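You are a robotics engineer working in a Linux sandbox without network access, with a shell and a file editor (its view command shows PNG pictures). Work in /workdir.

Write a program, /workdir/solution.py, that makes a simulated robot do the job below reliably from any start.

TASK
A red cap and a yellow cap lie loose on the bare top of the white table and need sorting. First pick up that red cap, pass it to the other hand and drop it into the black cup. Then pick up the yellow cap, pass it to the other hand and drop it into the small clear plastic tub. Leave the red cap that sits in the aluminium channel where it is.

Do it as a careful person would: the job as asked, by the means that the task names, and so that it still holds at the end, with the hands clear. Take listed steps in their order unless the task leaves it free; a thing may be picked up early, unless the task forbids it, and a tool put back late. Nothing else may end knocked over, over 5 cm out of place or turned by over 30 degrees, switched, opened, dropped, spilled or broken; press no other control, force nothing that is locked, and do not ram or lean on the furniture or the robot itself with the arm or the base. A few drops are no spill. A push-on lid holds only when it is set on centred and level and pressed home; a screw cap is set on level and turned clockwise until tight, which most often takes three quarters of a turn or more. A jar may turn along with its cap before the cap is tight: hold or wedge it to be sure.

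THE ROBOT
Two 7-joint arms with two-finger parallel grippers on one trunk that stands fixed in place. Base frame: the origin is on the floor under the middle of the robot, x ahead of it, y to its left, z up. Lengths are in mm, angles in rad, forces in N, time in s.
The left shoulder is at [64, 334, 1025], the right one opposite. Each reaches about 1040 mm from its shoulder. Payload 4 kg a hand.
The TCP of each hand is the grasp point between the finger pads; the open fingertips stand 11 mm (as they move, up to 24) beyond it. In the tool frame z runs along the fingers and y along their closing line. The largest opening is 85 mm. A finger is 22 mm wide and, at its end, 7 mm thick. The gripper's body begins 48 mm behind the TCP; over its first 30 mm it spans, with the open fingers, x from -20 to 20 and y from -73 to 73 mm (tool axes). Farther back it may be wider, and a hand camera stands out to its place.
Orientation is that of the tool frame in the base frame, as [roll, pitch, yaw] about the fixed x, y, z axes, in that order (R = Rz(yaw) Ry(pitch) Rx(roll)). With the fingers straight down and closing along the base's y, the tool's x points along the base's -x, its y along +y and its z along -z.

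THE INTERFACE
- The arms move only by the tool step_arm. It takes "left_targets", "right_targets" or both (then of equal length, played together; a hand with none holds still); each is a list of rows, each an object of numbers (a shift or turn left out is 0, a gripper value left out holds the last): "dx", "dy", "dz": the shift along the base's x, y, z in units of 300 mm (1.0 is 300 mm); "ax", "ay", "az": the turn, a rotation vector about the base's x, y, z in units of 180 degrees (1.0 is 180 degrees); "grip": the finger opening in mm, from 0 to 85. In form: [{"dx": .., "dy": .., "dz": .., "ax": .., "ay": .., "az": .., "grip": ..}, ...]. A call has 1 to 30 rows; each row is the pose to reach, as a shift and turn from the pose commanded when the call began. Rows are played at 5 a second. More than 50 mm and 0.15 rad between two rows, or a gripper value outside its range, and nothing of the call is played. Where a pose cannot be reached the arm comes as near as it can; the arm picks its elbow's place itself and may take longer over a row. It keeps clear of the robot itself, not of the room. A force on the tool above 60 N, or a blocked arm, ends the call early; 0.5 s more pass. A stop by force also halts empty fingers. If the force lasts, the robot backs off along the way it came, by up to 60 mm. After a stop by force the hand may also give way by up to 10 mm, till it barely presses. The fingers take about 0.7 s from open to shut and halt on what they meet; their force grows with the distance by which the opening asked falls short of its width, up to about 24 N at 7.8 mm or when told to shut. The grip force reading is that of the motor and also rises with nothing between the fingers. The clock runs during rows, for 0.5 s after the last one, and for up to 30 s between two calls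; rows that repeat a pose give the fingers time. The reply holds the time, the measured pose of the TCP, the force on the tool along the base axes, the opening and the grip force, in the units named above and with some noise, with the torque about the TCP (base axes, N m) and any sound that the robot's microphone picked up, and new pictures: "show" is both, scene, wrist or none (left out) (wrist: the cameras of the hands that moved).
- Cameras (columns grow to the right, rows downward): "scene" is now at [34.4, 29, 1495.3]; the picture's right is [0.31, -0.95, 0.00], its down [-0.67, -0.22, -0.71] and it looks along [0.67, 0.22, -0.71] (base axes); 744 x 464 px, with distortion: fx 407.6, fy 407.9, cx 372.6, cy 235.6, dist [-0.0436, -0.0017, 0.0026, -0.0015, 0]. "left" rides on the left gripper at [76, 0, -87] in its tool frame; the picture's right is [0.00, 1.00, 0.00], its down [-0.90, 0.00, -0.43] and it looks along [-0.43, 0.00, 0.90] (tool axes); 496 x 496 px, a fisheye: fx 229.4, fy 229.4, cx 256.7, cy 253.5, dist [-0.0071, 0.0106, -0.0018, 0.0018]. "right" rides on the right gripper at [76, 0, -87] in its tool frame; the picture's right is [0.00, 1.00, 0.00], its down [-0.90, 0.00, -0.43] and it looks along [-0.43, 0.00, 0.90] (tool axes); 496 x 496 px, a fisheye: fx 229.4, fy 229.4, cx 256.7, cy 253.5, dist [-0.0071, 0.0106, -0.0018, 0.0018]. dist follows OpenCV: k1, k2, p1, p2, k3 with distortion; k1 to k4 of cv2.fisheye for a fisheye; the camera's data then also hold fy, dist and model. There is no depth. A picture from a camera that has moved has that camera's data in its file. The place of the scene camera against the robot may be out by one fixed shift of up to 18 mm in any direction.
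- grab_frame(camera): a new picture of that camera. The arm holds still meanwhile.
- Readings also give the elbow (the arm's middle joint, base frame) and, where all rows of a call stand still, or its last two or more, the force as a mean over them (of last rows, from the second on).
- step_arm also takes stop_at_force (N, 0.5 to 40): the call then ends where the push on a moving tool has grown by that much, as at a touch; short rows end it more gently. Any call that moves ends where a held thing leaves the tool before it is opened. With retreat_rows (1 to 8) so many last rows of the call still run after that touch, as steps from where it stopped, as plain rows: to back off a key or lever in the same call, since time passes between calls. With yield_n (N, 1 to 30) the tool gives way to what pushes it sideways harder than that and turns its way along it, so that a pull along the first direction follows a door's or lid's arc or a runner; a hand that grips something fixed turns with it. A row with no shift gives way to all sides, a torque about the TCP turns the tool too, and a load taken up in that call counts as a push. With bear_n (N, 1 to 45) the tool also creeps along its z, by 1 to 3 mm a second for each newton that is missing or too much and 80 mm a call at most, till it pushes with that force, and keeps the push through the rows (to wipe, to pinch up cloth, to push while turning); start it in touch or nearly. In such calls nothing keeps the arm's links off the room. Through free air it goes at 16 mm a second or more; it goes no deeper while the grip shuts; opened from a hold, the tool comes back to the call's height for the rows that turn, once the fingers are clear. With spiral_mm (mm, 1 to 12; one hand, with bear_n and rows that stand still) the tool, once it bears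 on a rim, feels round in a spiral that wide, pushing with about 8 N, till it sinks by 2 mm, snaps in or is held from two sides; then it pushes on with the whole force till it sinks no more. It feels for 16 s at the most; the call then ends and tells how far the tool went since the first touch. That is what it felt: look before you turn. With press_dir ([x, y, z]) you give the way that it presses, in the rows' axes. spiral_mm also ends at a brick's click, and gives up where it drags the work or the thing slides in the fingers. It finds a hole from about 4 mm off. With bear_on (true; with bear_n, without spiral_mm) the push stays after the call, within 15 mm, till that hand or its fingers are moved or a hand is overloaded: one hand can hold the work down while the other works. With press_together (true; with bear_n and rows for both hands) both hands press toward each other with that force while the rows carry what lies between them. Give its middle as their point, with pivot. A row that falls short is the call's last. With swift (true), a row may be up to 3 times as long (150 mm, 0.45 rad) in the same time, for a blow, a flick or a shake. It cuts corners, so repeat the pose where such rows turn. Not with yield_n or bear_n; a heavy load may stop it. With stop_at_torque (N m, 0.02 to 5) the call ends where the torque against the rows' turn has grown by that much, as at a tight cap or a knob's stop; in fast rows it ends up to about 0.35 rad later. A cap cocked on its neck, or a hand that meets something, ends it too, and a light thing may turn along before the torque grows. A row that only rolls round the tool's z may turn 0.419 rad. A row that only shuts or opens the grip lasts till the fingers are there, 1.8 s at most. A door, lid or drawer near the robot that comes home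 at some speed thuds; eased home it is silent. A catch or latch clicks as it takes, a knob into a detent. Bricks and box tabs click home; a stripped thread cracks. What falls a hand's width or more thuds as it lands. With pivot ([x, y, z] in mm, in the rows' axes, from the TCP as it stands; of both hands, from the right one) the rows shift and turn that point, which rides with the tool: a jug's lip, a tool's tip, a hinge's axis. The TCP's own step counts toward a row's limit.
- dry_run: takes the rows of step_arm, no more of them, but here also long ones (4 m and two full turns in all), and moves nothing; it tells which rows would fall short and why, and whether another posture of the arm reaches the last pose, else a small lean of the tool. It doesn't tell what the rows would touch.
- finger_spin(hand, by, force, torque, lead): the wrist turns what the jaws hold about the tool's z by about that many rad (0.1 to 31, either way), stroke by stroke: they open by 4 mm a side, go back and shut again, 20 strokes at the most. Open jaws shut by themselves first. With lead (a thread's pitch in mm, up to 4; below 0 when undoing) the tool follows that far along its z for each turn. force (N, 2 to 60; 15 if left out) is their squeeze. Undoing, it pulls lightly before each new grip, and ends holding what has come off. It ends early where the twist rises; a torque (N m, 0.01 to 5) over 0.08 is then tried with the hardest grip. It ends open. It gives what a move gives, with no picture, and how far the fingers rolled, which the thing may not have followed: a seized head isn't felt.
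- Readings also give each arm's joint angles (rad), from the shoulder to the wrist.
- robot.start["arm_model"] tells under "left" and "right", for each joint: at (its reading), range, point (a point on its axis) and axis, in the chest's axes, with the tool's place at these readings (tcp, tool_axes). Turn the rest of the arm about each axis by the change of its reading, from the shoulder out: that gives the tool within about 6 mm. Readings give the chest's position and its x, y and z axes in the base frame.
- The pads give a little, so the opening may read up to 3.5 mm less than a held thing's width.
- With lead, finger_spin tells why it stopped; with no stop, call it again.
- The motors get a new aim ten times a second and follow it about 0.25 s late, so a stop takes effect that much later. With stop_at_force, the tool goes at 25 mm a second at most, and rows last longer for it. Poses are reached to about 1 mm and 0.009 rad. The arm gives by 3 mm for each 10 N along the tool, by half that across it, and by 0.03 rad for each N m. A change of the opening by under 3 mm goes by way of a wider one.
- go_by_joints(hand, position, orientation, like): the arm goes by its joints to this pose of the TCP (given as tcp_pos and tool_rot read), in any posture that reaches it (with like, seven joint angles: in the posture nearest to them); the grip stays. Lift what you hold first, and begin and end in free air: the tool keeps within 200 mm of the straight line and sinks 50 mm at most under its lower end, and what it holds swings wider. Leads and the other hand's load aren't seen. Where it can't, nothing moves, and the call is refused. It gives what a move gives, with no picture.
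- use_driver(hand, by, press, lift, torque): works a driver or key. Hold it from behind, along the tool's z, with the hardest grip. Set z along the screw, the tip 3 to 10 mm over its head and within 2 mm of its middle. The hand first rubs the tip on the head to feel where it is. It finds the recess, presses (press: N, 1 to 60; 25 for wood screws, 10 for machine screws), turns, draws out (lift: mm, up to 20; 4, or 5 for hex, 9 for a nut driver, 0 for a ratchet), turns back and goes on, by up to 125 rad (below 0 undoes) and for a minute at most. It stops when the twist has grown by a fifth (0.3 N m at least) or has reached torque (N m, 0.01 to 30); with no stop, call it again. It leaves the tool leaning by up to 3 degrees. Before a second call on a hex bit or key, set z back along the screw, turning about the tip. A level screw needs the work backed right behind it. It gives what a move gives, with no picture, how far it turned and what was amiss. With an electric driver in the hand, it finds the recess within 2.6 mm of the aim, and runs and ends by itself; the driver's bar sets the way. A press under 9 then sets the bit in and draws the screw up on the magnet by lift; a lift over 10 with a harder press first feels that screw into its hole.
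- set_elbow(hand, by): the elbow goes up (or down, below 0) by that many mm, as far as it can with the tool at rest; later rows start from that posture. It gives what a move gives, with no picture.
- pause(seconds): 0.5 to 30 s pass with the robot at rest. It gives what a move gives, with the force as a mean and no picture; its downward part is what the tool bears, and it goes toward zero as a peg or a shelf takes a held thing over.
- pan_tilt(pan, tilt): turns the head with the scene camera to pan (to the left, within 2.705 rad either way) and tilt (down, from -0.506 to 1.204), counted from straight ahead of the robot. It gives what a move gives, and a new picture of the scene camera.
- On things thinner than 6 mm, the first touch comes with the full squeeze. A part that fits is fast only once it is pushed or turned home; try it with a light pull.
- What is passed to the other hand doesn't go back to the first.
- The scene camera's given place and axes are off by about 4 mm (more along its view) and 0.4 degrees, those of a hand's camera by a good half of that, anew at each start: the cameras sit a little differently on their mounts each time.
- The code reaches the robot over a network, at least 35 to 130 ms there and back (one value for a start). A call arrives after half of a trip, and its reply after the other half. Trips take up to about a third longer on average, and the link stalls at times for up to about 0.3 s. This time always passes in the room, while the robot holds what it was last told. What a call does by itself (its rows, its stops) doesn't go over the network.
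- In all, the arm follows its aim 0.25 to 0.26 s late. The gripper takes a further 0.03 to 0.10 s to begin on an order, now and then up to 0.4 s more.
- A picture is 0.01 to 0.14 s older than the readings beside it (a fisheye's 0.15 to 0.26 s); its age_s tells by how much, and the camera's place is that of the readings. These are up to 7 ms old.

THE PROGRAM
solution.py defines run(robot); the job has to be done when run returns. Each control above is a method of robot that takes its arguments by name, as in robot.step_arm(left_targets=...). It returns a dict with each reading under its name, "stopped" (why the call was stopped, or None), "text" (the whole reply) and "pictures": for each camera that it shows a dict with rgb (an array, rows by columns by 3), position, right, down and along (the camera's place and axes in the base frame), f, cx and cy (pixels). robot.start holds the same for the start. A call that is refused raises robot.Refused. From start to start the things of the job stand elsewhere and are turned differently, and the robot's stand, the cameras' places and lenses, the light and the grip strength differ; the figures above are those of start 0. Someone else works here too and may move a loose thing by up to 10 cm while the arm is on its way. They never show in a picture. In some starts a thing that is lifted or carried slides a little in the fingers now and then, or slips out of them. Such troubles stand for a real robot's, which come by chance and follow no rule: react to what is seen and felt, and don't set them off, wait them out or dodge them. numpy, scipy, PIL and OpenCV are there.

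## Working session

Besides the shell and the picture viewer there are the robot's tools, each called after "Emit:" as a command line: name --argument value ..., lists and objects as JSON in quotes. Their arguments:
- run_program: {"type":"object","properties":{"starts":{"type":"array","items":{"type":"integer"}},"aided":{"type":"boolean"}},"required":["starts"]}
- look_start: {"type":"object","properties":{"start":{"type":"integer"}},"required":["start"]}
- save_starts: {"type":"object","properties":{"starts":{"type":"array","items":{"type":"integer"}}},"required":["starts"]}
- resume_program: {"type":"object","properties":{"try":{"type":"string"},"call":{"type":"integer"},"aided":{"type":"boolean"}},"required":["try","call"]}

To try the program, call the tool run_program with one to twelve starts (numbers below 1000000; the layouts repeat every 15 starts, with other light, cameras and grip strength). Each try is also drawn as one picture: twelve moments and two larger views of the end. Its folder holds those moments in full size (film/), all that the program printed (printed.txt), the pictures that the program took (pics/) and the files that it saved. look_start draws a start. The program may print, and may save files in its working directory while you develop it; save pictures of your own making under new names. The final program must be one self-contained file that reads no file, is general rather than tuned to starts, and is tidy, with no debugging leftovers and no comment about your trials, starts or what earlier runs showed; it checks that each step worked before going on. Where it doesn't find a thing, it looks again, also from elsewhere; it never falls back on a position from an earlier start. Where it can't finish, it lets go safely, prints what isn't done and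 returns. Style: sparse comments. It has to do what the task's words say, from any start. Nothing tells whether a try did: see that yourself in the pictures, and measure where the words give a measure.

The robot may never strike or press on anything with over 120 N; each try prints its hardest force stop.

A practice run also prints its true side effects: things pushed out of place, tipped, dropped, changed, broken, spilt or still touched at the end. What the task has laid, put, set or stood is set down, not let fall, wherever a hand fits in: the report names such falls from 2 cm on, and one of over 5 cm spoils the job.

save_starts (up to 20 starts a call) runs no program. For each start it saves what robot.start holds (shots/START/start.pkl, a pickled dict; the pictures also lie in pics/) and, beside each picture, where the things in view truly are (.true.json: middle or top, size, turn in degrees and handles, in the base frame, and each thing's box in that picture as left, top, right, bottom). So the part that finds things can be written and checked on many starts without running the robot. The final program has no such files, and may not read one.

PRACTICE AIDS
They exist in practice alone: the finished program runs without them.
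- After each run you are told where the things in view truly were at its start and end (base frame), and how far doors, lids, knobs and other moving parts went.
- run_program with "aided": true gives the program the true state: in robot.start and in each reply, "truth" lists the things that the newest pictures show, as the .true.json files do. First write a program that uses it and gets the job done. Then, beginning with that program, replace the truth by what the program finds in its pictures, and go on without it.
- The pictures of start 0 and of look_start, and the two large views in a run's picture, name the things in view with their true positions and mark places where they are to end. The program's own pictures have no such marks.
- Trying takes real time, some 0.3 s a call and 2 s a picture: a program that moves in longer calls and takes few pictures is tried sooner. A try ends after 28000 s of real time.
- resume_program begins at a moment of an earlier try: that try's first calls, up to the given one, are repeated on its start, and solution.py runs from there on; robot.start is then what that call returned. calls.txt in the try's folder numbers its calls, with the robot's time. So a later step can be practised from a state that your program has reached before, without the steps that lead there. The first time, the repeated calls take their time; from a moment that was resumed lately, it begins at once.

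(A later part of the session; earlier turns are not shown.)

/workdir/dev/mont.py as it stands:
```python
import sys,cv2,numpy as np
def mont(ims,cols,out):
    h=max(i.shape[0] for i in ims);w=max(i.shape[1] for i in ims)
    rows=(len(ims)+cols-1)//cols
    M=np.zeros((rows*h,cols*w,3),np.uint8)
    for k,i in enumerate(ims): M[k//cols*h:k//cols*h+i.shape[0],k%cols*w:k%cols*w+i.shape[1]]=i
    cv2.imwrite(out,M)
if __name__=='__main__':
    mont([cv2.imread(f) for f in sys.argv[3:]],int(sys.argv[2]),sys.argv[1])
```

```bash
cd /workdir && cat solution.py | sed -n 1,520p
```

```text
"""Pick up each loose cap, pass it to the other hand and drop it into its container.

Lengths are in mm and angles in degrees, in the robot's base frame.
"""
from collections import namedtuple
from contextlib import suppress
from itertools import product

import cv2
import numpy as np
from scipy import fft, ndimage
from scipy.spatial.transform import Rotation

JOBS = (("red", "cup"), ("yellow", "tub"))
TITLE = {"red": "red cap", "yellow": "yellow cap", "cup": "black cup", "tub": "clear tub"}
ATTEMPTS = 8

TABLE = 850.0
AREA = (430.0, 1100.0, -520.0, 750.0)  # ranges of x and y that are searched
FRONT = 640.0  # the table's front edge may be in the fingers' way up to this x
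RIM = {"cup": TABLE + 64, "tub": TABLE + 60}
DEPTH = {"cup": 0.0, "tub": 35.0}  # how far the fingers dip in before they open
CAP = (15.0, 12.0, 4.0)  # half length, half width, corner radius
TUB = (79.0, 43.0, 24.0)
TUB_FLOOR = 4.0
CHANNEL = (80.0, 17.0, 2.0)
CUP_RADIUS = 32.0
FLANGE = 5.0
HUE = {"red": (-0.6, 0.3), "yellow": (0.42, 1.25)}
TINTS = (0.5, 0.36, 0.25, 0.17, 0.11)
SLANT = 1.7  # a cap is placed only within this many camera heights of the spot under the camera

# A cap's outline from above, its height and the misfit allowed at each of the tints.
LYING = (CAP, FLANGE, (3.5, 3.0, 1.8, 1.3, 1.1))
ON_EDGE = (((15.0, 3.0, 2.0), 23.0, (2.5,) * 5), ((12.0, 3.0, 2.0), 28.0, (2.5,) * 5))

SIDE = {"left": 1, "right": -1}
SHOULDER = {hand: np.array([64.0, 334.0 * side, 1025.0]) for hand, side in SIDE.items()}
PARK = {hand: np.array([420.0, 470.0 * side, 1160.0]) for hand, side in SIDE.items()}
POSTURE = [-0.4, 0.3, 0.0, 1.3, 0.0, 1.55, 0.4]
WRIST = 310.0  # from the TCP back to the wrist's centre
REACH = 724.0  # from the shoulder to the wrist's centre
CLEAR = 80.0  # fingertips this far above the table pass over the cup and the tub
MEETING_HEIGHT = TABLE + 155
EMPTY = 4.0  # below this opening the fingers hold nothing
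ACROSS = (17.0, 37.0)  # openings at which the fingers hold a cap by its edges
UP = np.array([0.0, 0.0, 1.0])

Thing = namedtuple("Thing", "xy yaw score on_edge", defaults=[False])
Pose = namedtuple("Pose", "position axes")
Grasp = namedtuple("Grasp", "pose yaw lean span opening")
Hold = namedtuple("Hold", "underside lean square")


class Setback(Exception):
    """A step did not work, but may on another attempt."""


class DeadEnd(Exception):
    """The job cannot go on."""


def unit(degrees):
    angle = np.radians(degrees)
    return np.stack([np.cos(angle), np.sin(angle)], -1)


def wrap(degrees, period=360):
    return (degrees + period / 2) % period - period / 2


def gap(a, b):
    return float(np.linalg.norm(np.subtract(a, b)))


def at_height(xy, z):
    xy = np.asarray(xy, float)
    return np.concatenate([xy, np.full(xy.shape[:-1] + (1,), z)], -1)


def grid(xs, ys):
    return np.stack(np.meshgrid(xs, ys), -1).reshape(-1, 2)


def turned(xy, yaw):
    return np.asarray(xy) @ unit(np.array([yaw, yaw + 90]))


def outline(shape, count=24):
    """Points, normal angles and weights along a rounded rectangle."""
    a, b, radius = shape
    angles = (np.arange(4 * count) + 0.5) * 90 / count
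    parts = [(np.sign(unit(angles)) * [a - radius, b - radius] + radius * unit(angles), angles, 0.45)]
    line = np.linspace(-1, 1, 2 * count)[:, None]
    for sign in (1, -1):
        parts.append(([sign * a, 0] + line * [0, b - radius], np.zeros(len(line)), 0.125))
        parts.append(([0, sign * b] + line * [a - radius, 0], np.full(len(line), 90), 0.15))
    return (np.vstack([p for p, _, _ in parts]), np.hstack([n for _, n, _ in parts]),
            np.hstack([np.full(len(p), w / len(p)) for p, _, w in parts]))


class View:
    """A white-balanced picture with its camera's geometry."""

    def __init__(self, picture):
        self.position = np.array(picture["position"], float)
        self.axes = np.array([picture[k] for k in ("right", "down", "along")], float)
        self.focal = np.array([picture["f"], picture.get("fy", picture["f"])])
        self.centre = np.array([picture["cx"], picture["cy"]])
        self.dist = np.array(picture["dist"], float)
        self.fisheye = picture["model"] == "fisheye"
        rgb = cv2.GaussianBlur(picture["rgb"].astype(np.float32), (0, 0), 0.6)
        grey = rgb.mean(2)
        low, high = np.percentile(grey, (78, 95))
        white = np.median(rgb[(grey >= low) & (grey <= high)], 0)
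        rgb *= 200 / np.maximum(white, 1)
        red, green, blue = cv2.split(rgb)
        self.grey = rgb.mean(2)
        self.tint = (red - blue) / (np.maximum(red, blue) + 20)
        self.hue = (green - blue) / np.maximum(red - blue, 1)

    def project(self, points):
        x, y, z = np.moveaxis((points - self.position) @ self.axes.T, -1, 0)
        k = self.dist
        if self.fisheye:
            radius = np.hypot(x, y) + 1e-9
            angle = np.arctan2(radius, z)
            scale = angle * np.polyval([*k[::-1], 1], angle ** 2) / radius
            u, v = x * scale, y * scale
        else:
            z = np.maximum(z, 0.6 * np.hypot(x, y) + 1e-9)
            x, y = x / z, y / z
            r2 = x * x + y * y
            scale = np.polyval([k[4], k[1], k[0], 1], r2)
            u = x * scale + 2 * k[2] * x * y + k[3] * (r2 + 2 * x * x)
            v = y * scale + 2 * k[3] * x * y + k[2] * (r2 + 2 * y * y)
        return np.stack([u, v], -1) * self.focal + self.centre

    def cast(self, pixels, origin, normal=UP):
        """Where the rays through these pixels meet a plane; None if any misses it."""
        matrix = np.vstack([np.c_[np.diag(self.focal), self.centre], UP])
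        model = cv2.fisheye if self.fisheye else cv2
        flat = model.undistortPoints(np.asarray(pixels, float).reshape(-1, 1, 2), matrix, self.dist)
        rays = at_height(flat[:, 0], 1.0) @ self.axes
        depth = (origin - self.position) @ normal / (rays @ normal + 1e-12)
        return self.position + rays * depth[:, None] if depth.min() > 0 else None

    def sample(self, layer, points):
        columns, rows = np.moveaxis(self.project(points), -1, 0)
        return ndimage.map_coordinates(layer, [rows, columns], order=1)

    def coloured(self, colour, level):
        low, high = HUE[colour]
        return ((self.tint > level) & (self.hue > low) & (self.hue < high)).astype(np.uint8)


def distinct(things, spacing):
    kept = []
    for thing in sorted(things, key=lambda t: -t.score):
        if all(gap(thing.xy, other.xy) > spacing for other in kept):
            kept.append(thing)
    return kept


def cap_shapes(view, colour, base, axes, stance=LYING):
    """Blobs shaped like a cap that rests on the plane of the first two axes, best fit first."""
    (a, b, radius), height, tolerances = stance
    normals, yaws = np.arange(0, 360, 10), np.arange(180)
    extent = np.abs(unit(normals - yaws[:, None])) @ [a - radius, b - radius] + radius
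    basis = np.c_[unit(normals), np.ones(len(normals))]
    origin = base + height / 2 * axes[:, 2]
    eye = (view.position - origin) @ axes
    fits = []
    for level, tolerance in zip(TINTS, tolerances):
        contours, _ = cv2.findContours(view.coloured(colour, level), cv2.RETR_LIST, cv2.CHAIN_APPROX_SIMPLE)
        for contour in contours:
            hull = cv2.convexHull(contour)
            area = cv2.contourArea(hull)
            if not 25 < area < 6000 or cv2.contourArea(contour) < 0.55 * area:
                continue
            points = view.cast(hull, origin, axes[:, 2])
            if points is None:
                continue
            flat = (points - origin) @ axes[:, :2]
            slant = (flat.mean(0) - eye[:2]) / eye[2]
            if np.linalg.norm(slant) > SLANT:
                continue
            measured = (flat @ unit(normals).T).max(0) - np.abs(unit(normals) @ slant) * height / 2
            excess = (measured - extent).T
            fit = np.linalg.lstsq(basis, excess, rcond=None)[0]
            misfit = np.std(excess - basis @ fit, axis=0) + 0.4 * np.abs(fit[2] + 0.4)
            best = misfit.argmin()
            if misfit[best] < tolerance:
                fits.append(Thing(fit[:2, best], float(yaws[best]), -misfit[best]))
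    return distinct(fits, 18)


def find_caps(view, colour):
    """Caps of this colour that have table around them."""
    shapes = cap_shapes(view, colour, TABLE * UP, np.eye(3))
    for stance in ON_EDGE:
        for cap in cap_shapes(view, colour, TABLE * UP, np.eye(3), stance):
            core = at_height(cap.xy + grid(range(-8, 9), range(-8, 9)), TABLE + 13)
            if view.sample(view.tint, core).max() > 0.47:
                shapes.append(cap._replace(score=cap.score - 1, on_edge=True))
    caps = []
    for cap in distinct(shapes, 30):
        if not (AREA[0] < cap.xy[0] < AREA[1] and AREA[2] < cap.xy[1] < AREA[3]):
            continue
        ring = at_height(cap.xy + 30 * unit(np.arange(0, 360, 10)), TABLE)
        bare = (view.sample(view.grey, ring) > 45) & (np.abs(view.sample(view.tint, ring)) < 0.16)
        if bare.mean() > 0.3:
            caps.append(cap)
    return caps


def channel_round(view, cap):
    """How much a short dark bar runs out from both sides of this cap."""
    yaws = np.arange(0, 360, 6)

    def brightness(along, across):
        points = cap.xy + np.array([turned(grid(along, across), yaw) for yaw in yaws])
        return np.log(view.sample(view.grey, at_height(points, TABLE + 3)).mean(1) + 10)

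    near = (24, 29, 34, 39)
    bar = brightness(near, (-8, -4, 0, 4, 8))
    around = np.min([brightness(near, (33, 37)), brightness(near, (-33, -37)),
                     brightness((94, 100), (-5, 0, 5))], 0)
    contrast = (around - bar).reshape(2, -1).min(0)
    return Thing(cap.xy, float(yaws[contrast.argmax()]), float(contrast.max()))


def find_ledge(view, xy):
    """Points on the raised strip along the table's front edge, if it is near xy."""
    xs = xy[0] + np.arange(-50.0, 25.0)
    ys = xy[1] + np.r_[-70:-24:2.0, 24:70:2.0]
    spots = np.stack(np.meshgrid(xs, ys, indexing="ij"), -1)
    shade = np.log(view.sample(view.grey, at_height(spots, TABLE + 1)) + 10)
    step = np.percentile(shade[3:] - shade[:-3], 35, axis=1)
    rows = np.flatnonzero(step > 0.1)
    if xy[0] > FRONT or not len(rows):
        return np.zeros((0, 3))
    return at_height(grid(xs[rows[-1]] + 1 - np.arange(0, 18, 3), xy[1] + np.arange(-45, 45, 3)), TABLE + 2.5)


def find_hose(view, xy):
    """Points on the blue hose near xy."""
    spots = at_height(xy + grid(range(-44, 45, 2), range(-44, 45, 2)), TABLE + 4)
    return spots[(view.sample(view.tint, spots) < -0.19) & (view.sample(view.grey, spots) > 40)]


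def find_cup(view, near=None, radius=0.0):
    """The best match of a dark upright cylinder against the table."""
    normals = unit(np.arange(0, 360, 10))
    shrink = (view.position[2] - RIM["cup"]) / (view.position[2] - TABLE)
    shade = np.log(view.grey + 25)

    def scores(centres, margin):
        feet = view.position[:2] + (centres - view.position[:2]) * shrink
        top = centres[:, None] + CUP_RADIUS * normals
        foot = feet[:, None] + CUP_RADIUS * shrink * normals
        edge = np.where((((foot - top) * normals).sum(-1) > 0)[..., None], foot, top)
        outer, inner = (view.sample(shade, at_height(edge + s * normals, RIM["cup"])) for s in (margin, -margin))
        return np.clip((outer - inner) / 0.7, -1, 1).mean(1)

    centres = grid(np.arange(AREA[0], AREA[1], 5), np.arange(AREA[2], AREA[3], 5))
    if near is not None:
        centres = centres[np.linalg.norm(centres - near, axis=1) < radius]
    inside = view.sample(view.grey, at_height(centres[:, None] + 20 * normals[::6], RIM["cup"]))
    centres = centres[(np.median(inside, 1) < 55) & (inside.min(1) > 0)]
    if not len(centres):
        return Thing(np.zeros(2), 0.0, 0.0)
    coarse = scores(centres, 6)
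    centres = centres[coarse.argmax()] + grid(np.arange(-9, 9.1, 0.5), np.arange(-9, 9.1, 0.5))
    fine = sum(scores(centres, margin) for margin in (1.2, 2.5, 4)) / 3
    return Thing(centres[fine.argmax()], 0.0, float(coarse.max()))


def find_tub(view, near=None, radius=0.0):
    """The best match of the tub's rim among the picture's faint colourless edges."""
    step, border = 2.0, 45
    half = np.array([175, 250] if near is None else [border + int(radius / step)] * 2)
    middle = np.array([700.0, 0.0]) if near is None else near
    xs, ys = (c + step * np.arange(-h, h) for c, h in zip(middle, half))
    points = at_height(np.stack(np.meshgrid(xs, ys, indexing="ij"), -1), RIM["tub"])
    grey = view.sample(view.grey, points)
    usable = (grey > 48) & (np.abs(view.sample(view.tint, points)) < 0.2)
    usable = cv2.erode(usable.astype(np.uint8), np.ones((7, 7)))

    def blur(layer, mm):
        return cv2.GaussianBlur(layer, (0, 0), mm / step)

    detail = np.log(grey + 10)
    detail -= blur(detail, 2.5)
    gx, gy = (cv2.Sobel(detail, cv2.CV_32F, *order) / (8 * step) for order in ((0, 1), (1, 0)))
    energy = blur(gx * gx + gy * gy, 1.5)
    direction = blur(gx * gx - gy * gy, 1.5) + 2j * blur(gx * gy, 1.5)
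    spectrum = fft.fft2(1.5 * usable * direction / (energy + 0.5 * blur(energy, 4) + 1e-6))
    rim, normals, weights = outline(TUB)
    best = Thing(middle, 0.0, -1.0)
    for yaw in range(0, 180, 4):
        template = np.zeros(grey.shape, np.complex64)
        cells = np.rint(turned(rim, yaw) / step).astype(int)
        np.add.at(template, tuple(cells.T), weights * np.exp(2j * np.radians(normals + yaw)))
        match = fft.ifft2(spectrum * fft.fft2(template).conj()).real[border:-border, border:-border]
        i, j = np.unravel_index(match.argmax(), match.shape)
        if match[i, j] > best.score:
            best = Thing(np.array([xs[i + border], ys[j + border]]), float(yaw), float(match[i, j]))
    return best


# Each container's finder, with the least score that counts from the head's camera and from a hand's.
FINDERS = {"cup": (find_cup, 0.8, 0.8), "tub": (find_tub, 0.55, 0.48)}
FREE_SPOTS = grid(np.arange(650.0, 741, 30), np.arange(80.0, 261, 30))


def lies_in(view, colour, name, container):
    """Whether a patch of this colour shows inside a container seen from above."""
    spots = grid(np.arange(-62.0, 63), np.arange(-29.0, 30))
    if name == "cup":
        points = at_height(container.xy + spots[np.linalg.norm(spots, axis=1) < 28], RIM["cup"])
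    else:
        points = at_height(container.xy + turned(spots, container.yaw), TABLE + FLANGE)
    shown = view.sample(view.coloured(colour, 0.11), points) & (view.sample(view.grey, points) > 8)
    return shown.sum() > 70


def body_points(name, thing):
    """Points on the walls of a thing that stands on the table."""
    heights = np.linspace(0, RIM.get(name, TABLE + 12) - TABLE, 7)
    if name == "tub":
        rings = [(np.subtract(TUB, 3 + 0.15 * (heights[-1] - height)), height) for height in heights]
        rings.append((np.add(TUB, 2), heights[-1]))
    else:
        shape = {"cup": (CUP_RADIUS + 1,) * 3, "channel": CHANNEL}.get(name, CAP)
        rings = [(shape, height) for height in heights]
    return np.vstack([at_height(thing.xy + turned(outline(shape, 12)[0], thing.yaw), TABLE + height)
                      for shape, height in rings])


def outside_tub(tub, xy):
    """How far places lie outside the tub's rim; below 0 inside it."""
    return (np.abs(turned(xy - tub.xy, -tub.yaw)) - TUB[:2]).max(-1)


def spin(axis, degrees):
    return Rotation.from_rotvec(np.radians(degrees) * np.asarray(axis)).as_matrix()


def rotation_vector(start, end):
    return Rotation.from_matrix(end @ start.T).as_rotvec()


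def pointing_down(yaw):
    return spin(UP, yaw) @ np.diag([1.0, -1.0, -1.0])


def finger_length(opening):
    """How far the fingertips stand beyond the TCP."""
    return np.sqrt(57.15 ** 2 - (opening / 2 - 6.2) ** 2) - 33.15


def shifted(pose, offset):
    return Pose(pose.position + offset, pose.axes)


def raised(pose, height):
    """A downward pose, drawn back along the fingers until it is this much higher."""
    return shifted(pose, height * pose.axes[:, 2] / pose.axes[2, 2])


def to_wrist(hand, pose):
    return pose.position - WRIST * pose.axes[:, 2] - SHOULDER[hand]


def in_reach(hand, pose):
    return np.linalg.norm(to_wrist(hand, pose)) < REACH


def bearing(hand, xy):
    x, y = xy[:2] - SHOULDER[hand][:2]
    return np.degrees(np.arctan2(y, x))


def reaching(hand, point, tool_point, yaw=None, least_lean=0):
    """The most upright pose that brings a point of the tool to a point of the room."""
    heading = bearing(hand, point)
    yaw = heading if yaw is None else heading + wrap(yaw - heading, 180)
    for lean in range(least_lean, 62, 2):
        axes = spin(at_height(unit(heading - 90), 0), lean) @ pointing_down(yaw)
        pose = Pose(point - axes @ tool_point, axes)
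        if in_reach(hand, shifted(pose, 25 * UP)):
            return pose
    raise Setback(f"the {hand} hand cannot reach that far")


def clearances(points, tips, axes, opening):
    """The least distance from these points to each part of the hand, from the pads back to the camera."""
    half = opening / 2
    centres = np.array([[0, 0, -5], [0, 0, -24], [0, 0, -42], [0, 0, -58], [0, 0, -170], [75, 0, -140]])
    sizes = np.array([[11, half + 8, 5], [11, half + 13, 14], [14, half + 28, 4],
                      [20, half + 35, 13], [40, 70, 100], [25, 25, 52]])
    beyond = np.abs(((points - tips) @ axes)[:, None] - centres) - sizes
    distances = np.linalg.norm(np.maximum(beyond, 0), axis=2) + np.minimum(beyond.max(2), 0)
    return distances.min(0, initial=np.inf)


def plan_grasp(hand, cap, floor, obstacles, bumps, failed):
    """The plainest grasp across the cap's flange that leaves room round the hand."""
    heading = bearing(hand, cap.xy)
    options = []
    quarters = (1, 3) if cap.on_edge else range(4)
    for quarter, skew, lean, margin in product(quarters, range(-36, 46, 9), range(-20, 56, 4), (18, 11)):
        yaw = cap.yaw + 90 * quarter + skew
        twist = abs(wrap(yaw - heading))
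        span, other = (30, 24) if quarter % 2 else (24, 30)
        opening = min(np.abs(unit(skew)) @ [span, other], 35) + margin
        axes = pointing_down(yaw) @ spin([0, 1, 0], lean)
        ahead = np.sign(lean) * np.clip(abs(lean) / 3 - 5, 0, 7)
        tips = at_height(cap.xy + ahead * unit(yaw), floor + 11 * abs(np.sin(np.radians(lean))))
        pose = Pose(tips - finger_length(opening) * axes[:, 2], axes)
        if twist < 115 and in_reach(hand, pose) and in_reach(hand, raised(pose, 60)):
            again = sum(gap(xy, cap.xy) < 15 and abs(wrap(yaw - old, 180)) < 15 for xy, old in failed)
            cost = abs(lean) + 2.2 * abs(skew) + twist / 8 + 10 * (span < other) + 18 - margin + 50 * again
            options.append((cost, tips, Grasp(pose, yaw, lean, span, opening)))
    if not options:
        raise Setback(f"the {hand} hand cannot reach the cap")
    best, least = None, np.inf
    for cost, tips, grasp in sorted(options, key=lambda option: option[0]):
        if cost > least:
            break
        for points, wanted, weight in ((obstacles, 8, 4), (bumps, 2, 6)):
            room = clearances(points, tips, grasp.pose.axes, grasp.opening)
            cost += weight * (np.maximum(wanted - room, 0) + np.maximum(-room, 0)).sum()
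        if cost < least:
            best, least = grasp, cost
    return best


class Arms:
    """Checked moves of the two hands."""

    def __init__(self, robot):
        self.robot = robot
        self.state = robot.start
        self.holder = None

    def call(self, control, **arguments):
        try:
            self.state = getattr(self.robot, control)(**arguments)
        except self.robot.Refused as refusal:
            raise Setback(f"{control} was refused: {refusal}") from refusal
        if self.holder and self.opening(self.holder) < EMPTY:
            self.holder = None
            raise Setback("the cap slipped out of the fingers")
        return self.state["stopped"]

    def look(self, camera):
        return View(self.robot.grab_frame(camera=camera)["pictures"][camera])

    def opening(self, hand):
        return self.state[f"{hand}_gripper_width"]

    def pose(self, hand):
        return Pose(np.array(self.state[f"{hand}_tcp_pos"], float),
                    Rotation.from_euler("xyz", self.state[f"{hand}_tool_rot"]).as_matrix())

    def grip(self, hand, opening):
        self.call("step_arm", **{f"{hand}_targets": [{"grip": float(opening)}] * 4})

    def move(self, goals, step=30, rest=2, touch=None, opening=None):
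        """Go straight to the goals. With touch (N), tell whether the tool met something."""
        starts = {hand: self.pose(hand) for hand in goals}
        changes = {hand: (goal.position - starts[hand].position, rotation_vector(starts[hand].axes, goal.axes))
                   for hand, goal in goals.items()}
        count = max(max(np.linalg.norm(shift) / step, np.linalg.norm(turn) / 0.11) for shift, turn in changes.values())
        count = min(int(count) + 1, 30 - rest)
        arguments = {"stop_at_force": touch} if touch else {}
        for hand, (shift, turn) in changes.items():
            rows = arguments[f"{hand}_targets"] = []
            for part in np.minimum(np.arange(1, count + rest + 1) / count, 1):
                axes = Rotation.from_rotvec(part * turn).as_matrix() @ starts[hand].axes
                arm = to_wrist(hand, Pose(starts[hand].position + part * shift, axes))
                excess = arm * max(0, 1 - (REACH + 8) / np.linalg.norm(arm))
                values = np.r_[(part * shift - excess) / 300, part * turn / np.pi]
                rows.append(dict(zip(("dx", "dy", "dz", "ax", "ay", "az"), values.tolist())))
                if opening and hand != self.holder:
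                    rows[-1]["grip"] = float(opening)
        stopped = self.call("step_arm", **arguments)
        if stopped and touch:
            return True
        if stopped or any(gap(self.pose(hand).position, goal.position) > 25 for hand, goal in goals.items()):
            raise Setback(stopped or "a hand fell short of its goal")
        return False

    def settle(self, hand, goal):
        for _ in range(3):
            if gap(self.pose(hand).position, goal.position) < 1.3:
                break
            self.move({hand: goal}, step=8, rest=1)

    def route(self, hand, goal):
        """The swing of the fingers and the roll about them that lead to a goal without winding the wrist up."""
        start = self.pose(hand)
        normal = np.cross(start.axes[:, 2], goal.axes[:, 2])
        sine = np.linalg.norm(normal) + 1e-9
        swing = np.degrees(np.arctan2(sine, start.axes[:, 2] @ goal.axes[:, 2]))
        rest = (spin(normal / sine, swing) @ start.axes).T @ goal.axes
        wound = SIDE[hand] * np.degrees(self.state[f"{hand}_joint angles"][6])
        roll = wrap(wound + np.degrees(np.arctan2(rest[1, 0], rest[0, 0]))) - wound

        def waypoint(part):
            return Pose(start.position + part * (goal.position - start.position),
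                        spin(normal / sine, part * swing) @ start.axes @ spin(UP, part * roll))

        return waypoint, np.hypot(swing, roll)

    def travel(self, goals, opening=None):
        """Go through free air in legs, with the elbows kept high."""
        routes = {hand: self.route(hand, goal) for hand, goal in goals.items()}
```

```bash
cd /workdir && sed -n 520,870p solution.py
```

```text
        routes = {hand: self.route(hand, goal) for hand, goal in goals.items()}
        legs = int(max(angle for _, angle in routes.values()) / 50) + 1
        for leg in range(1, legs + 1):
            self.move({hand: waypoint(leg / legs) for hand, (waypoint, _) in routes.items()},
                      rest=2 * (leg == legs), opening=opening)
            for hand in goals:
                self.raise_elbow(hand)

    def raise_elbow(self, hand):
        line = to_wrist(hand, self.pose(hand))
        line /= np.linalg.norm(line)
        upper = self.state[f"{hand}_elbow"] - SHOULDER[hand]
        out = upper - (upper @ line) * line
        headroom = np.linalg.norm(out) * np.linalg.norm(line[:2]) - out[2]
        if headroom > 25:
            self.call("set_elbow", hand=hand, by=float(headroom - 5))

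    def withdraw(self, hand, distance):
        pose = self.pose(hand)
        self.move({hand: shifted(pose, -distance * pose.axes[:, 2])}, step=20, rest=0)

    def reset_posture(self, hand, position):
        self.call("go_by_joints", hand=hand, position=[float(value) for value in position],
                  orientation=[np.pi, 0.0, 0.0], like=POSTURE)

    def park(self, *hands):
        """Right any wrist that has flipped over, and take the empty hands out of the way."""
        for hand in hands:
            twist, bend = self.state[f"{hand}_joint angles"][4:6]
            if bend < 0 or abs(twist) > 2.5:
                pose = self.pose(hand)
                self.move({hand: Pose(at_height(pose.position[:2], PARK[hand][2]), pose.axes)})
                self.reset_posture(hand, (620, 220 * SIDE[hand], PARK[hand][2]))
        away = [hand for hand in hands if hand != self.holder and gap(self.pose(hand).position, PARK[hand]) > 20]
        if away:
            self.travel({hand: Pose(PARK[hand], pointing_down(0)) for hand in away}, opening=85)

    def unwind(self):
        self.move({hand: Pose(PARK[hand], self.pose(hand).axes) for hand in SIDE}, step=40, rest=0)
        for hand in SIDE:
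            self.reset_posture(hand, PARK[hand])


class Sorter:
    """The job, with what is known so far of the table."""

    def __init__(self, robot):
        self.arms = Arms(robot)
        self.places = {}
        self.failed = []
        self.held = None
        self.glances = [(0.0, 0.8), (0.45, 0.9), (-0.45, 0.9)]

    def spot(self, view, name, near=None):
        """Find a thing in a picture and remember its place."""
        if name in FINDERS:
            finder, from_head, from_hand = FINDERS[name]
            thing = finder(view, near, 130)
            found = [thing] if thing.score > (from_hand if view.fisheye else from_head) else []
        else:
            found = self.loose_caps(view, name)
        if not found:
            return None
        self.places[name] = max(found, key=lambda t: t.score - (0 if near is None else gap(t.xy, near) / 100))
        return self.places[name]

    def loose_caps(self, view, colour):
        """The caps in a picture, without the one that sits in the channel."""
        caps = find_caps(view, colour)
        if colour == "red" and not view.fisheye:
            for bar in [channel_round(view, cap) for cap in caps]:
                if bar.score > max(0.5, self.places.get("channel", bar).score - 0.3):
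                    self.places["channel"] = bar
        if caps and "channel" in self.places:
            distances = [gap(cap.xy, self.places["channel"].xy) for cap in caps]
            if colour == "red" and min(distances) < 70:
                caps.pop(int(np.argmin(distances)))
        return caps

    def views(self):
        """Pictures of the table: from the head first, then from the hands."""
        arms = self.arms
        for pan, tilt in self.glances:
            arms.call("pan_tilt", pan=pan, tilt=tilt)
            yield arms.look("scene")
        for hand in [arms.holder] if arms.holder else SIDE:
            for x, y in ((600, 260), (820, 260), (800, -20), (600, -30)):
                yield self.view_from_above(hand, np.array([x, y * SIDE[hand]]), TABLE + 230)
            arms.park(hand)

    def survey(self, wanted):
        """Look afresh until the wanted things are found or there is nowhere left to look from."""
        unseen = set(TITLE)
        for name in set(wanted) | set(HUE):
            self.places.pop(name, None)
        for view in self.views():
            unseen -= {name for name in TITLE if name in unseen and self.spot(view, name)}
            if unseen.isdisjoint(wanted):
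                break
        self.arms.park(*SIDE)

    def view_from_above(self, hand, xy, height, yaw=None, back=0):
        xy = xy - back * unit(bearing(hand, xy))
        self.arms.travel({hand: reaching(hand, at_height(xy, height), (45, 0, 24), yaw)}, opening=85)
        return self.arms.look(hand)

    def inspect(self, hand, name):
        """Bring a hand's camera over a thing; return the thing and the picture."""
        for height, back in ((125, 0), (135, 30), (220, 45), (135, 0)):
            if name == "cup" and hand == self.arms.holder:
                back += 35  # lest the held cap hide the near rim
            aim = self.places[name]
            view = self.view_from_above(hand, aim.xy, TABLE + height + 10 * (name in RIM),
                                        aim.yaw + 90 if name == "tub" else None, back)
            thing = self.spot(view, name, aim.xy)
            if thing and gap(thing.xy, aim.xy) < 50:
                return thing, view
        self.glances.append(self.glances.pop(0))  # the head will begin its next search in another direction
        raise Setback(f"the {hand} camera does not find the {TITLE[name]}")

    def surroundings(self, hand, colour):
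        """Look closely at a cap and at what stands near it; return the points to keep clear of."""
        for name in RIM:
            if name in self.places and gap(self.places[name].xy, self.places[colour].xy) < 200:
                with suppress(Setback):
                    self.inspect(hand, name)
        cap, view = self.inspect(hand, colour)
        obstacles = np.vstack([body_points(name, thing) for name, thing in self.places.items() if name != colour])
        bumps = np.vstack([find_ledge(view, cap.xy), find_hose(view, cap.xy)])
        return obstacles[np.linalg.norm(obstacles[:, :2] - cap.xy, axis=1) < 160], bumps

    def follow(self, hand, colour, limit):
        """Look at a lying cap again; tell how far it is from where it was last seen."""
        before = self.places[colour]
        if before.on_edge:
            return np.zeros(3)
        cap = self.spot(self.arms.look(hand), colour, before.xy)
        if not cap or gap(cap.xy, before.xy) > limit:
            raise Setback(f"the {TITLE[colour]} is not where it was")
        return at_height(cap.xy - before.xy, 0)

    def floor_under(self, cap):
        return TABLE + TUB_FLOOR * ("tub" in self.places and outside_tub(self.places["tub"], cap.xy) < -12)

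    def approach(self, hand, colour):
        """Bring the open fingers to just above a cap."""
        arms = self.arms
        obstacles, bumps = self.surroundings(hand, colour)
        cap = self.places[colour]
        grasp = plan_grasp(hand, cap, self.floor_under(cap), obstacles, bumps, self.failed)
        arms.travel({hand: raised(grasp.pose, CLEAR)}, opening=grasp.opening)
        pose = shifted(grasp.pose, self.follow(hand, colour, 12))
        cap = self.places[colour]
        self.failed.append((cap.xy, grasp.yaw))
        if arms.move({hand: raised(pose, 20)}, step=5, touch=4):
            raise Setback("the hand met something above the cap")
        self.follow(hand, colour, 9)
        arms.settle(hand, raised(pose, 20))
        return cap, grasp._replace(pose=pose)

    def pick(self, hand, colour):
        """Feel for the table beside a cap, then close the fingertips on its flange and lift it."""
        arms = self.arms
        cap, grasp = self.approach(hand, colour)
        touched = arms.move({hand: raised(arms.pose(hand), -29)}, step=2, rest=0, touch=4)
        if not touched or arms.pose(hand).position[2] - grasp.pose.position[2] > FLANGE - 0.7:
            raise Setback("the fingertips did not reach the table beside the cap")
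        growth = finger_length(grasp.span) - finger_length(grasp.opening)
        arms.move({hand: shifted(arms.pose(hand), (0.2 - growth * grasp.pose.axes[2, 2]) * UP)})
        arms.grip(hand, 0)
        if not ACROSS[0] < arms.opening(hand) < ACROSS[1]:
            raise Setback("the fingers did not close on the cap's edges")
        pose = arms.pose(hand)
        underside = (at_height(cap.xy, self.floor_under(cap)) - pose.position) @ pose.axes
        self.held = Hold(underside * [1, 0, 1], grasp.lean, not cap.on_edge)
        arms.holder = hand
        self.failed.clear()
        del self.places[colour]
        arms.move({hand: raised(pose, CLEAR)}, step=12, rest=1)

    def room_at(self, xy):
        return min([gap(xy, thing.xy) for thing in self.places.values()] + [160])

    def lay_down(self):
        """Set a held cap down on a free part of the table; one held on edge is tilted so that it ends flat."""
        arms, hand = self.arms, self.arms.holder
        if hand:
            xy = max(FREE_SPOTS * [1, SIDE[hand]], key=self.room_at)
            lean = 0 if self.held.square or self.held.lean > 24 else self.held.lean + 36
            pose = reaching(hand, at_height(xy, TABLE + CLEAR), (0, 0, 24), least_lean=lean)
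            arms.travel({hand: pose})
            arms.move({hand: shifted(pose, (25 - CLEAR) * UP)}, step=10, touch=6)
            arms.move({hand: shifted(arms.pose(hand), -28 * UP)}, step=2, rest=0, touch=4)
            arms.holder = None
            arms.grip(hand, 45)

    def meeting_spots(self, ends):
        """The free spots, led by those with most room and with ways to these ends that avoid the tub."""
        def cost(xy):
            total = 0.4 * xy[1] + 0.2 * abs(xy[0] - 710) - self.room_at(xy)
            for end in ends if "tub" in self.places else ():
                total += 3 * np.maximum(50 - outside_tub(self.places["tub"], np.linspace(xy, end, 15)), 0).mean()
            return total

        return sorted(FREE_SPOTS, key=cost)

    def meeting(self, giver, taker, name):
        """Poses that set the hands tip to tip, a little apart, with their fingers crossed at right angles."""
        toward = at_height(unit(-SIDE[giver] * (90 + self.held.lean / 2)), 0)
        level = np.cross(UP, toward) * SIDE[giver]
        giving = np.c_[level, np.cross(toward, level), toward] @ spin([0, 1, 0], self.held.lean)
        taking = np.c_[UP, np.cross(UP, toward), -toward]
        ends = [self.arms.pose(giver).position[:2]] + [self.places[name].xy] * (name != "tub")
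        for xy in self.meeting_spots(ends):
            centre = at_height(xy, MEETING_HEIGHT)
            poses = {giver: Pose(centre - giving @ self.held.underside, giving),
                     taker: Pose(centre + finger_length(27) * toward, taking)}
            poses["left"] = shifted(poses["left"], -45 * SIDE[giver] * toward)
            if all(in_reach(hand, pose) for hand, pose in poses.items()):
                return poses
        raise Setback("the hands cannot meet")

    def pass_over(self, giver, taker, colour, name):
        """Pass the cap in the air. The left hand closes the gap, as there is less room beside the right wrist."""
        arms = self.arms
        poses = self.meeting(giver, taker, name)
        arms.travel(poses, opening=54)
        for depth in (11, 15):
            giving, taking = arms.pose(giver), arms.pose(taker)
            _, across, along = taking.axes.T
            centre = giving.position + giving.axes @ self.held.underside
            shapes = cap_shapes(arms.look(taker), colour, centre, taking.axes)
            offset = next((shape.xy[1] for shape in shapes if np.linalg.norm(shape.xy) < 20), 0.0)
            centre += (offset - np.clip(offset, -2.5, 2.5)) * across
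            way = centre - (finger_length(27) + 10) * along - taking.position
            facing = shifted(arms.pose("left"), SIDE[taker] * way)
            arms.move({"left": facing}, step=12)
            arms.settle("left", facing)
            arms.move({"left": shifted(arms.pose("left"), SIDE[taker] * (10 + depth) * along)}, step=4, touch=6)
            arms.grip(taker, 0)
            if EMPTY < arms.opening(taker) < ACROSS[1]:
                break
            arms.grip(taker, 54)
            arms.move({"left": poses["left"]}, step=12)
        else:
            self.held = self.held._replace(square=False)
            raise Setback("the other hand did not get hold of the cap")
        arms.holder = taker
        arms.grip(giver, 52)

    def drop(self, hand, name):
        """Let the cap go in the mouth of its container."""
        arms = self.arms
        container, _ = self.inspect(hand, name)
        yaw = container.yaw + 90 if name == "tub" else None
        pose = reaching(hand, at_height(container.xy, RIM[name] + 12), (0, 0, 18), yaw)
        arms.move({hand: shifted(pose, 18 * UP)}, step=20)
        if FINDERS[name][0](arms.look(hand), container.xy, 15).score < 0.35:
            raise Setback(f"the {TITLE[name]} has been moved")
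        arms.settle(hand, shifted(pose, 18 * UP))
        if arms.move({hand: shifted(arms.pose(hand), -(18 + DEPTH[name]) * UP)}, step=5, touch=4):
            raise Setback(f"the hand met the {TITLE[name]}")
        arms.holder = None
        arms.grip(hand, arms.opening(hand) + 10)
        arms.move({hand: shifted(pose, 35 * UP)}, step=15, rest=0)

    def arrived(self, hand, colour, name):
        container, view = self.inspect(hand, name)
        return lies_in(view, colour, name, container)

    def recover(self):
        """Back the hands out of wherever they are and park those that are empty."""
        arms = self.arms
        for hand in SIDE:
            if hand != arms.holder and arms.opening(hand) < 33:
                arms.grip(hand, 38)
        for hand in SIDE:
            pose = arms.pose(hand)
            if pose.axes[2, 2] < -0.5 and pose.position[2] < TABLE + CLEAR + 20:
                arms.move({hand: raised(pose, TABLE + CLEAR + 30 - pose.position[2])}, step=15, rest=0)
        if gap(arms.pose("left").position, arms.pose("right").position) < 80:
            arms.withdraw("left", 45)
        arms.park(*SIDE)

    def choose_hands(self, colour, name):
        def stretch(hands):
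            return max(gap(SHOULDER[hand][:2], self.places[thing].xy) for hand, thing in zip(hands, (colour, name)))

        hands = ("left", "right")
        return hands[::-1] if stretch(hands[::-1]) < stretch(hands) - 60 else hands

    def require(self, *names):
        self.survey(names + (() if self.arms.holder else tuple(RIM)))
        for name in names:
            if name not in self.places:
                raise DeadEnd(f"the {TITLE[name]} is not to be found on the table")

    def sort(self, colour, name):
        """Do one cap's steps, taking them up again where a setback has left them."""
        arms, passed = self.arms, False
        self.require(colour, name)
        giver, taker = self.choose_hands(colour, name)
        for attempt in range(ATTEMPTS):
            try:
                if attempt:
                    self.recover()
                    self.require(name)
                    if passed and not arms.holder and self.arrived(taker, colour, name):
                        return
                if not arms.holder:
                    if colour not in self.places:
                        arms.park(*SIDE)
                        self.require(colour, name)
                    self.pick(taker if passed else giver, colour)
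                if not passed:
                    if not self.held.square:
                        self.lay_down()
                        raise Setback("the cap was not held squarely and has been laid down again")
                    self.pass_over(giver, taker, colour, name)
                    passed = True
                    arms.withdraw("left", 45)
                    arms.park(giver)
                self.drop(taker, name)
                if self.arrived(taker, colour, name):
                    return
                print(f"The {TITLE[colour]} does not show in the {TITLE[name]}.")
            except Setback as setback:
                print(f"Setback with the {TITLE[colour]}: {setback}.")
        raise DeadEnd("too many setbacks")


def run(robot):
    sorter = Sorter(robot)
    todo = list(JOBS)
    try:
        sorter.arms.unwind()
        while todo:
            sorter.sort(*todo[0])
            todo.pop(0)
            sorter.arms.park(*SIDE)
    except (Setback, DeadEnd) as trouble:
        print(f"Stopping: {trouble}.")
        for step in (sorter.recover, sorter.lay_down, sorter.recover):
            with suppress(Setback):
                step()
    for colour, name in todo:
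        print(f"Not done: the {TITLE[colour]} has not been passed over and dropped into the {TITLE[name]}.")
```

```bash
cd /workdir && ls runs/026_start129 && cat runs/026_start129/printed.txt && cat runs/026_start133/printed.txt; cat dev/check3.py; ls dev
```

```text
calls.txt
film
film.png
pics
printed.txt
solution.py
Setback with the yellow cap: the cap slipped out of the fingers.
Setback with the yellow cap: the fingers did not close on the cap's edges.
Setback with the yellow cap: the fingers did not close on the cap's edges.
Setback with the yellow cap: the cap slipped out of the fingers.
Stopping: the yellow cap is not to be found on the table.
Not done: the yellow cap has not been passed over and dropped into the clear tub.
import sys,glob,os,cv2
sys.path.insert(0,'/workdir/dev')
from mont import mont
run=sys.argv[1]
ims=[]
for d in sorted(glob.glob(f'/workdir/runs/{run}_start*'),key=lambda s:int(s.split('start')[-1])):
    fs=sorted(glob.glob(d+'/pics/*.png'))
    fs=[f for f in fs if not os.path.basename(f).startswith('000')]
    names=[os.path.basename(f) for f in fs]
    groups=[i for i in range(1,len(names)) if 'scene' in names[i] and 'scene' not in names[i-1]]
    n=int(d.split('start')[-1])
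    txt=open(d+'/printed.txt').read() if os.path.exists(d+'/printed.txt') else ''
    k=txt.count('Setback with the red')
    g=groups[min(k,len(groups)-1)]
    for f in (fs[g-1],fs[-1]):
        im=cv2.imread(f)[130:370,137:377].copy()
        im=(255*(im/255.)**0.7).astype('uint8')
        cv2.putText(im,f'{n} {os.path.basename(f)[:-4]}',(3,16),0,0.5,(255,0,0),2)
        ims.append(im)
    print(n,repr(txt))
mont(ims,6,'/tmp/a.png')
base.py
build.sh
check.py
check2.py
check3.py
crop.py
e1.py
e2.py
e3.py
e4.py
e5.py
ev.py
ev_cont.py
ev_dup.py
ev_edge.py
ev_false.py
ev_margin.py
ev_margin2.py
ev_same.py
final_v1.bak
mont.py
p1.py
part1.py
part1_v1.bak
part2.py
part2_v1.bak
show.py
stress.py
sum.py
tub.py
view.py
wrap.py
wrist.py
```

```bash
cd /workdir && ls runs/026_start129/pics | grep png | tr '\n' ' '; echo; sed -n 88,175p runs/026_start129/calls.txt | cut -c1-200; cat dev/mont.py
```

```text
000_left.png 000_right.png 000_scene.png 006_scene.png 007_scene.png 009_left.png 013_left.png 016_left.png 029_right.png 043_right.png 045_right.png 051_right.png 054_scene.png 055_scene.png 057_left.png 060_left.png 062_left.png 074_right.png 089_scene.png 090_scene.png 095_right.png 097_right.png 100_right.png 116_scene.png 117_scene.png 120_right.png 122_right.png 126_right.png 139_scene.png 140_scene.png 143_right.png 145_right.png 149_right.png 153_right.png 155_right.png 163_right.png 165_right.png 172_right.png 
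88 177.2 s step_arm
89 179.0 s step_arm
90 181.6 s step_arm
91 184.9 s step_arm
92 188.0 s step_arm
93 189.1 s pan_tilt
94 189.2 s grab_frame
95 193.2 s step_arm
96 195.8 s step_arm
97 195.9 s grab_frame
98 197.3 s step_arm
99 197.4 s grab_frame
100 199.5 s step_arm
101 201.9 s step_arm
102 202.0 s grab_frame
103 204.3 s step_arm
104 206.6 s step_arm
105 210.2 s step_arm
106 213.4 s step_arm
107 214.6 s step_arm
108 216.4 s step_arm
109 218.2 s step_arm
110 220.8 s step_arm
111 223.3 s step_arm
112 226.1 s step_arm
113 227.2 s pan_tilt
114 227.3 s grab_frame
115 231.3 s step_arm
116 233.9 s step_arm
117 234.0 s grab_frame
118 235.3 s step_arm
119 235.4 s grab_frame
120 238.3 s step_arm
121 240.7 s step_arm
122 240.8 s grab_frame
123 242.9 s step_arm
124 245.1 s step_arm
125 246.8 s set_elbow
126 246.8 s grab_frame
127 251.2 s step_arm
128 251.3 s grab_frame
129 252.4 s step_arm
130 256.1 s step_arm
131 257.3 s step_arm
132 259.1 s step_arm
133 261.7 s step_arm
134 264.1 s step_arm
135 264.2 s grab_frame
136 266.2 s step_arm
137 266.3 s grab_frame
138 267.4 s step_arm
139 270.6 s step_arm
140 272.2 s step_arm
141 274.0 s step_arm
142 275.4 s step_arm
143 275.5 s grab_frame
144 277.8 s step_arm
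145 280.4 s step_arm
import sys,cv2,numpy as np
def mont(ims,cols,out):
    h=max(i.shape[0] for i in ims);w=max(i.shape[1] for i in ims)
    rows=(len(ims)+cols-1)//cols
    M=np.zeros((rows*h,cols*w,3),np.uint8)
    for k,i in enumerate(ims): M[k//cols*h:k//cols*h+i.shape[0],k%cols*w:k%cols*w+i.shape[1]]=i
    cv2.imwrite(out,M)
if __name__=='__main__':
    mont([cv2.imread(f) for f in sys.argv[3:]],int(sys.argv[2]),sys.argv[1])
```

View /workdir/runs/026_start129/film.png

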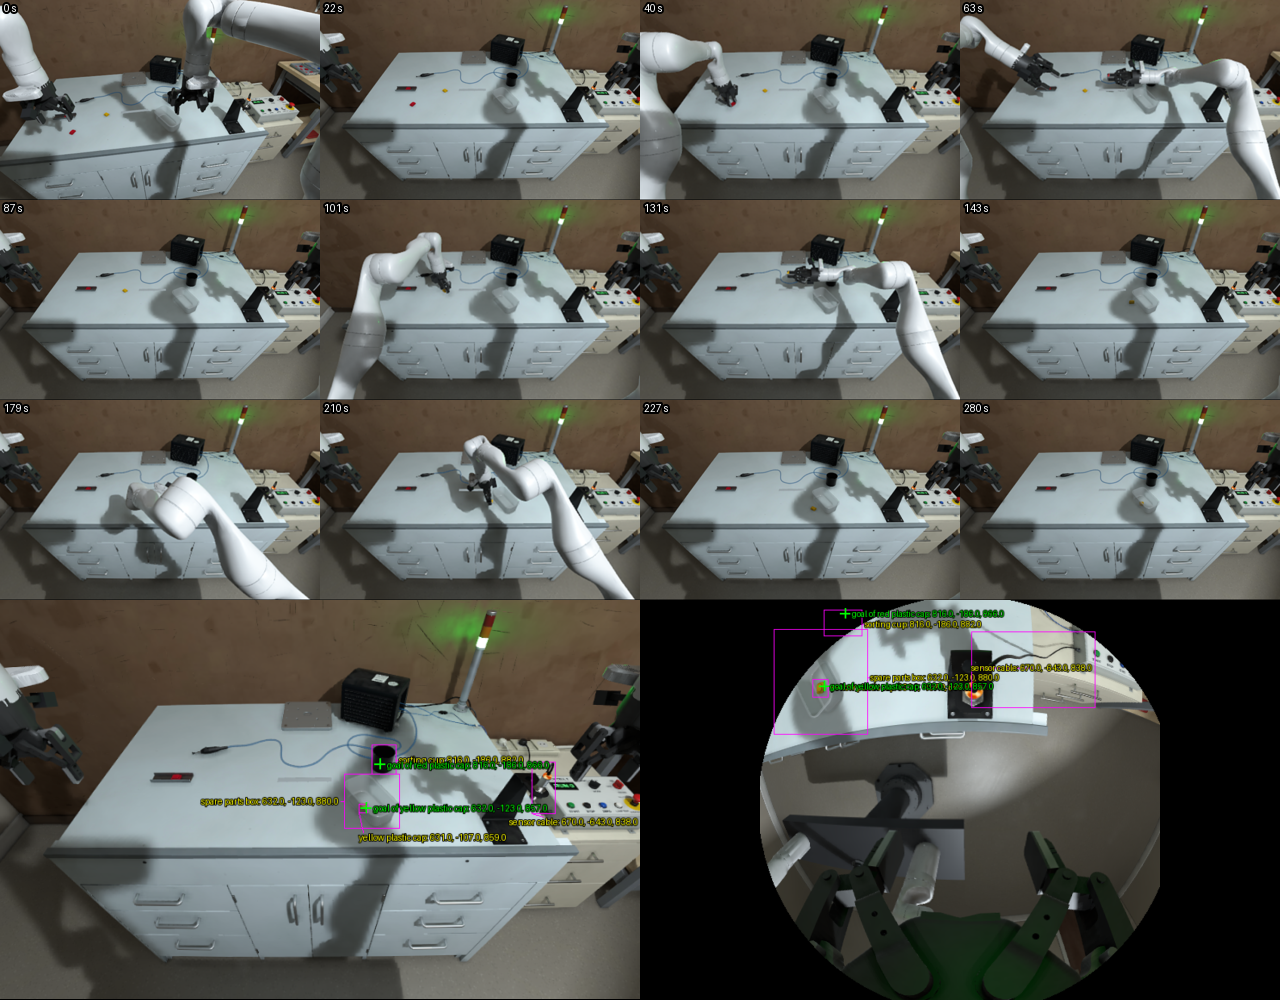

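```bash
cd /workdir/runs/026_start129/pics && python3 ../../../dev/mont.py /tmp/b.png 3 095_right.png 097_right.png 100_right.png 120_right.png 122_right.png 126_right.png 145_right.png 149_right.png 153_right.png
```

```text
(no output)
```

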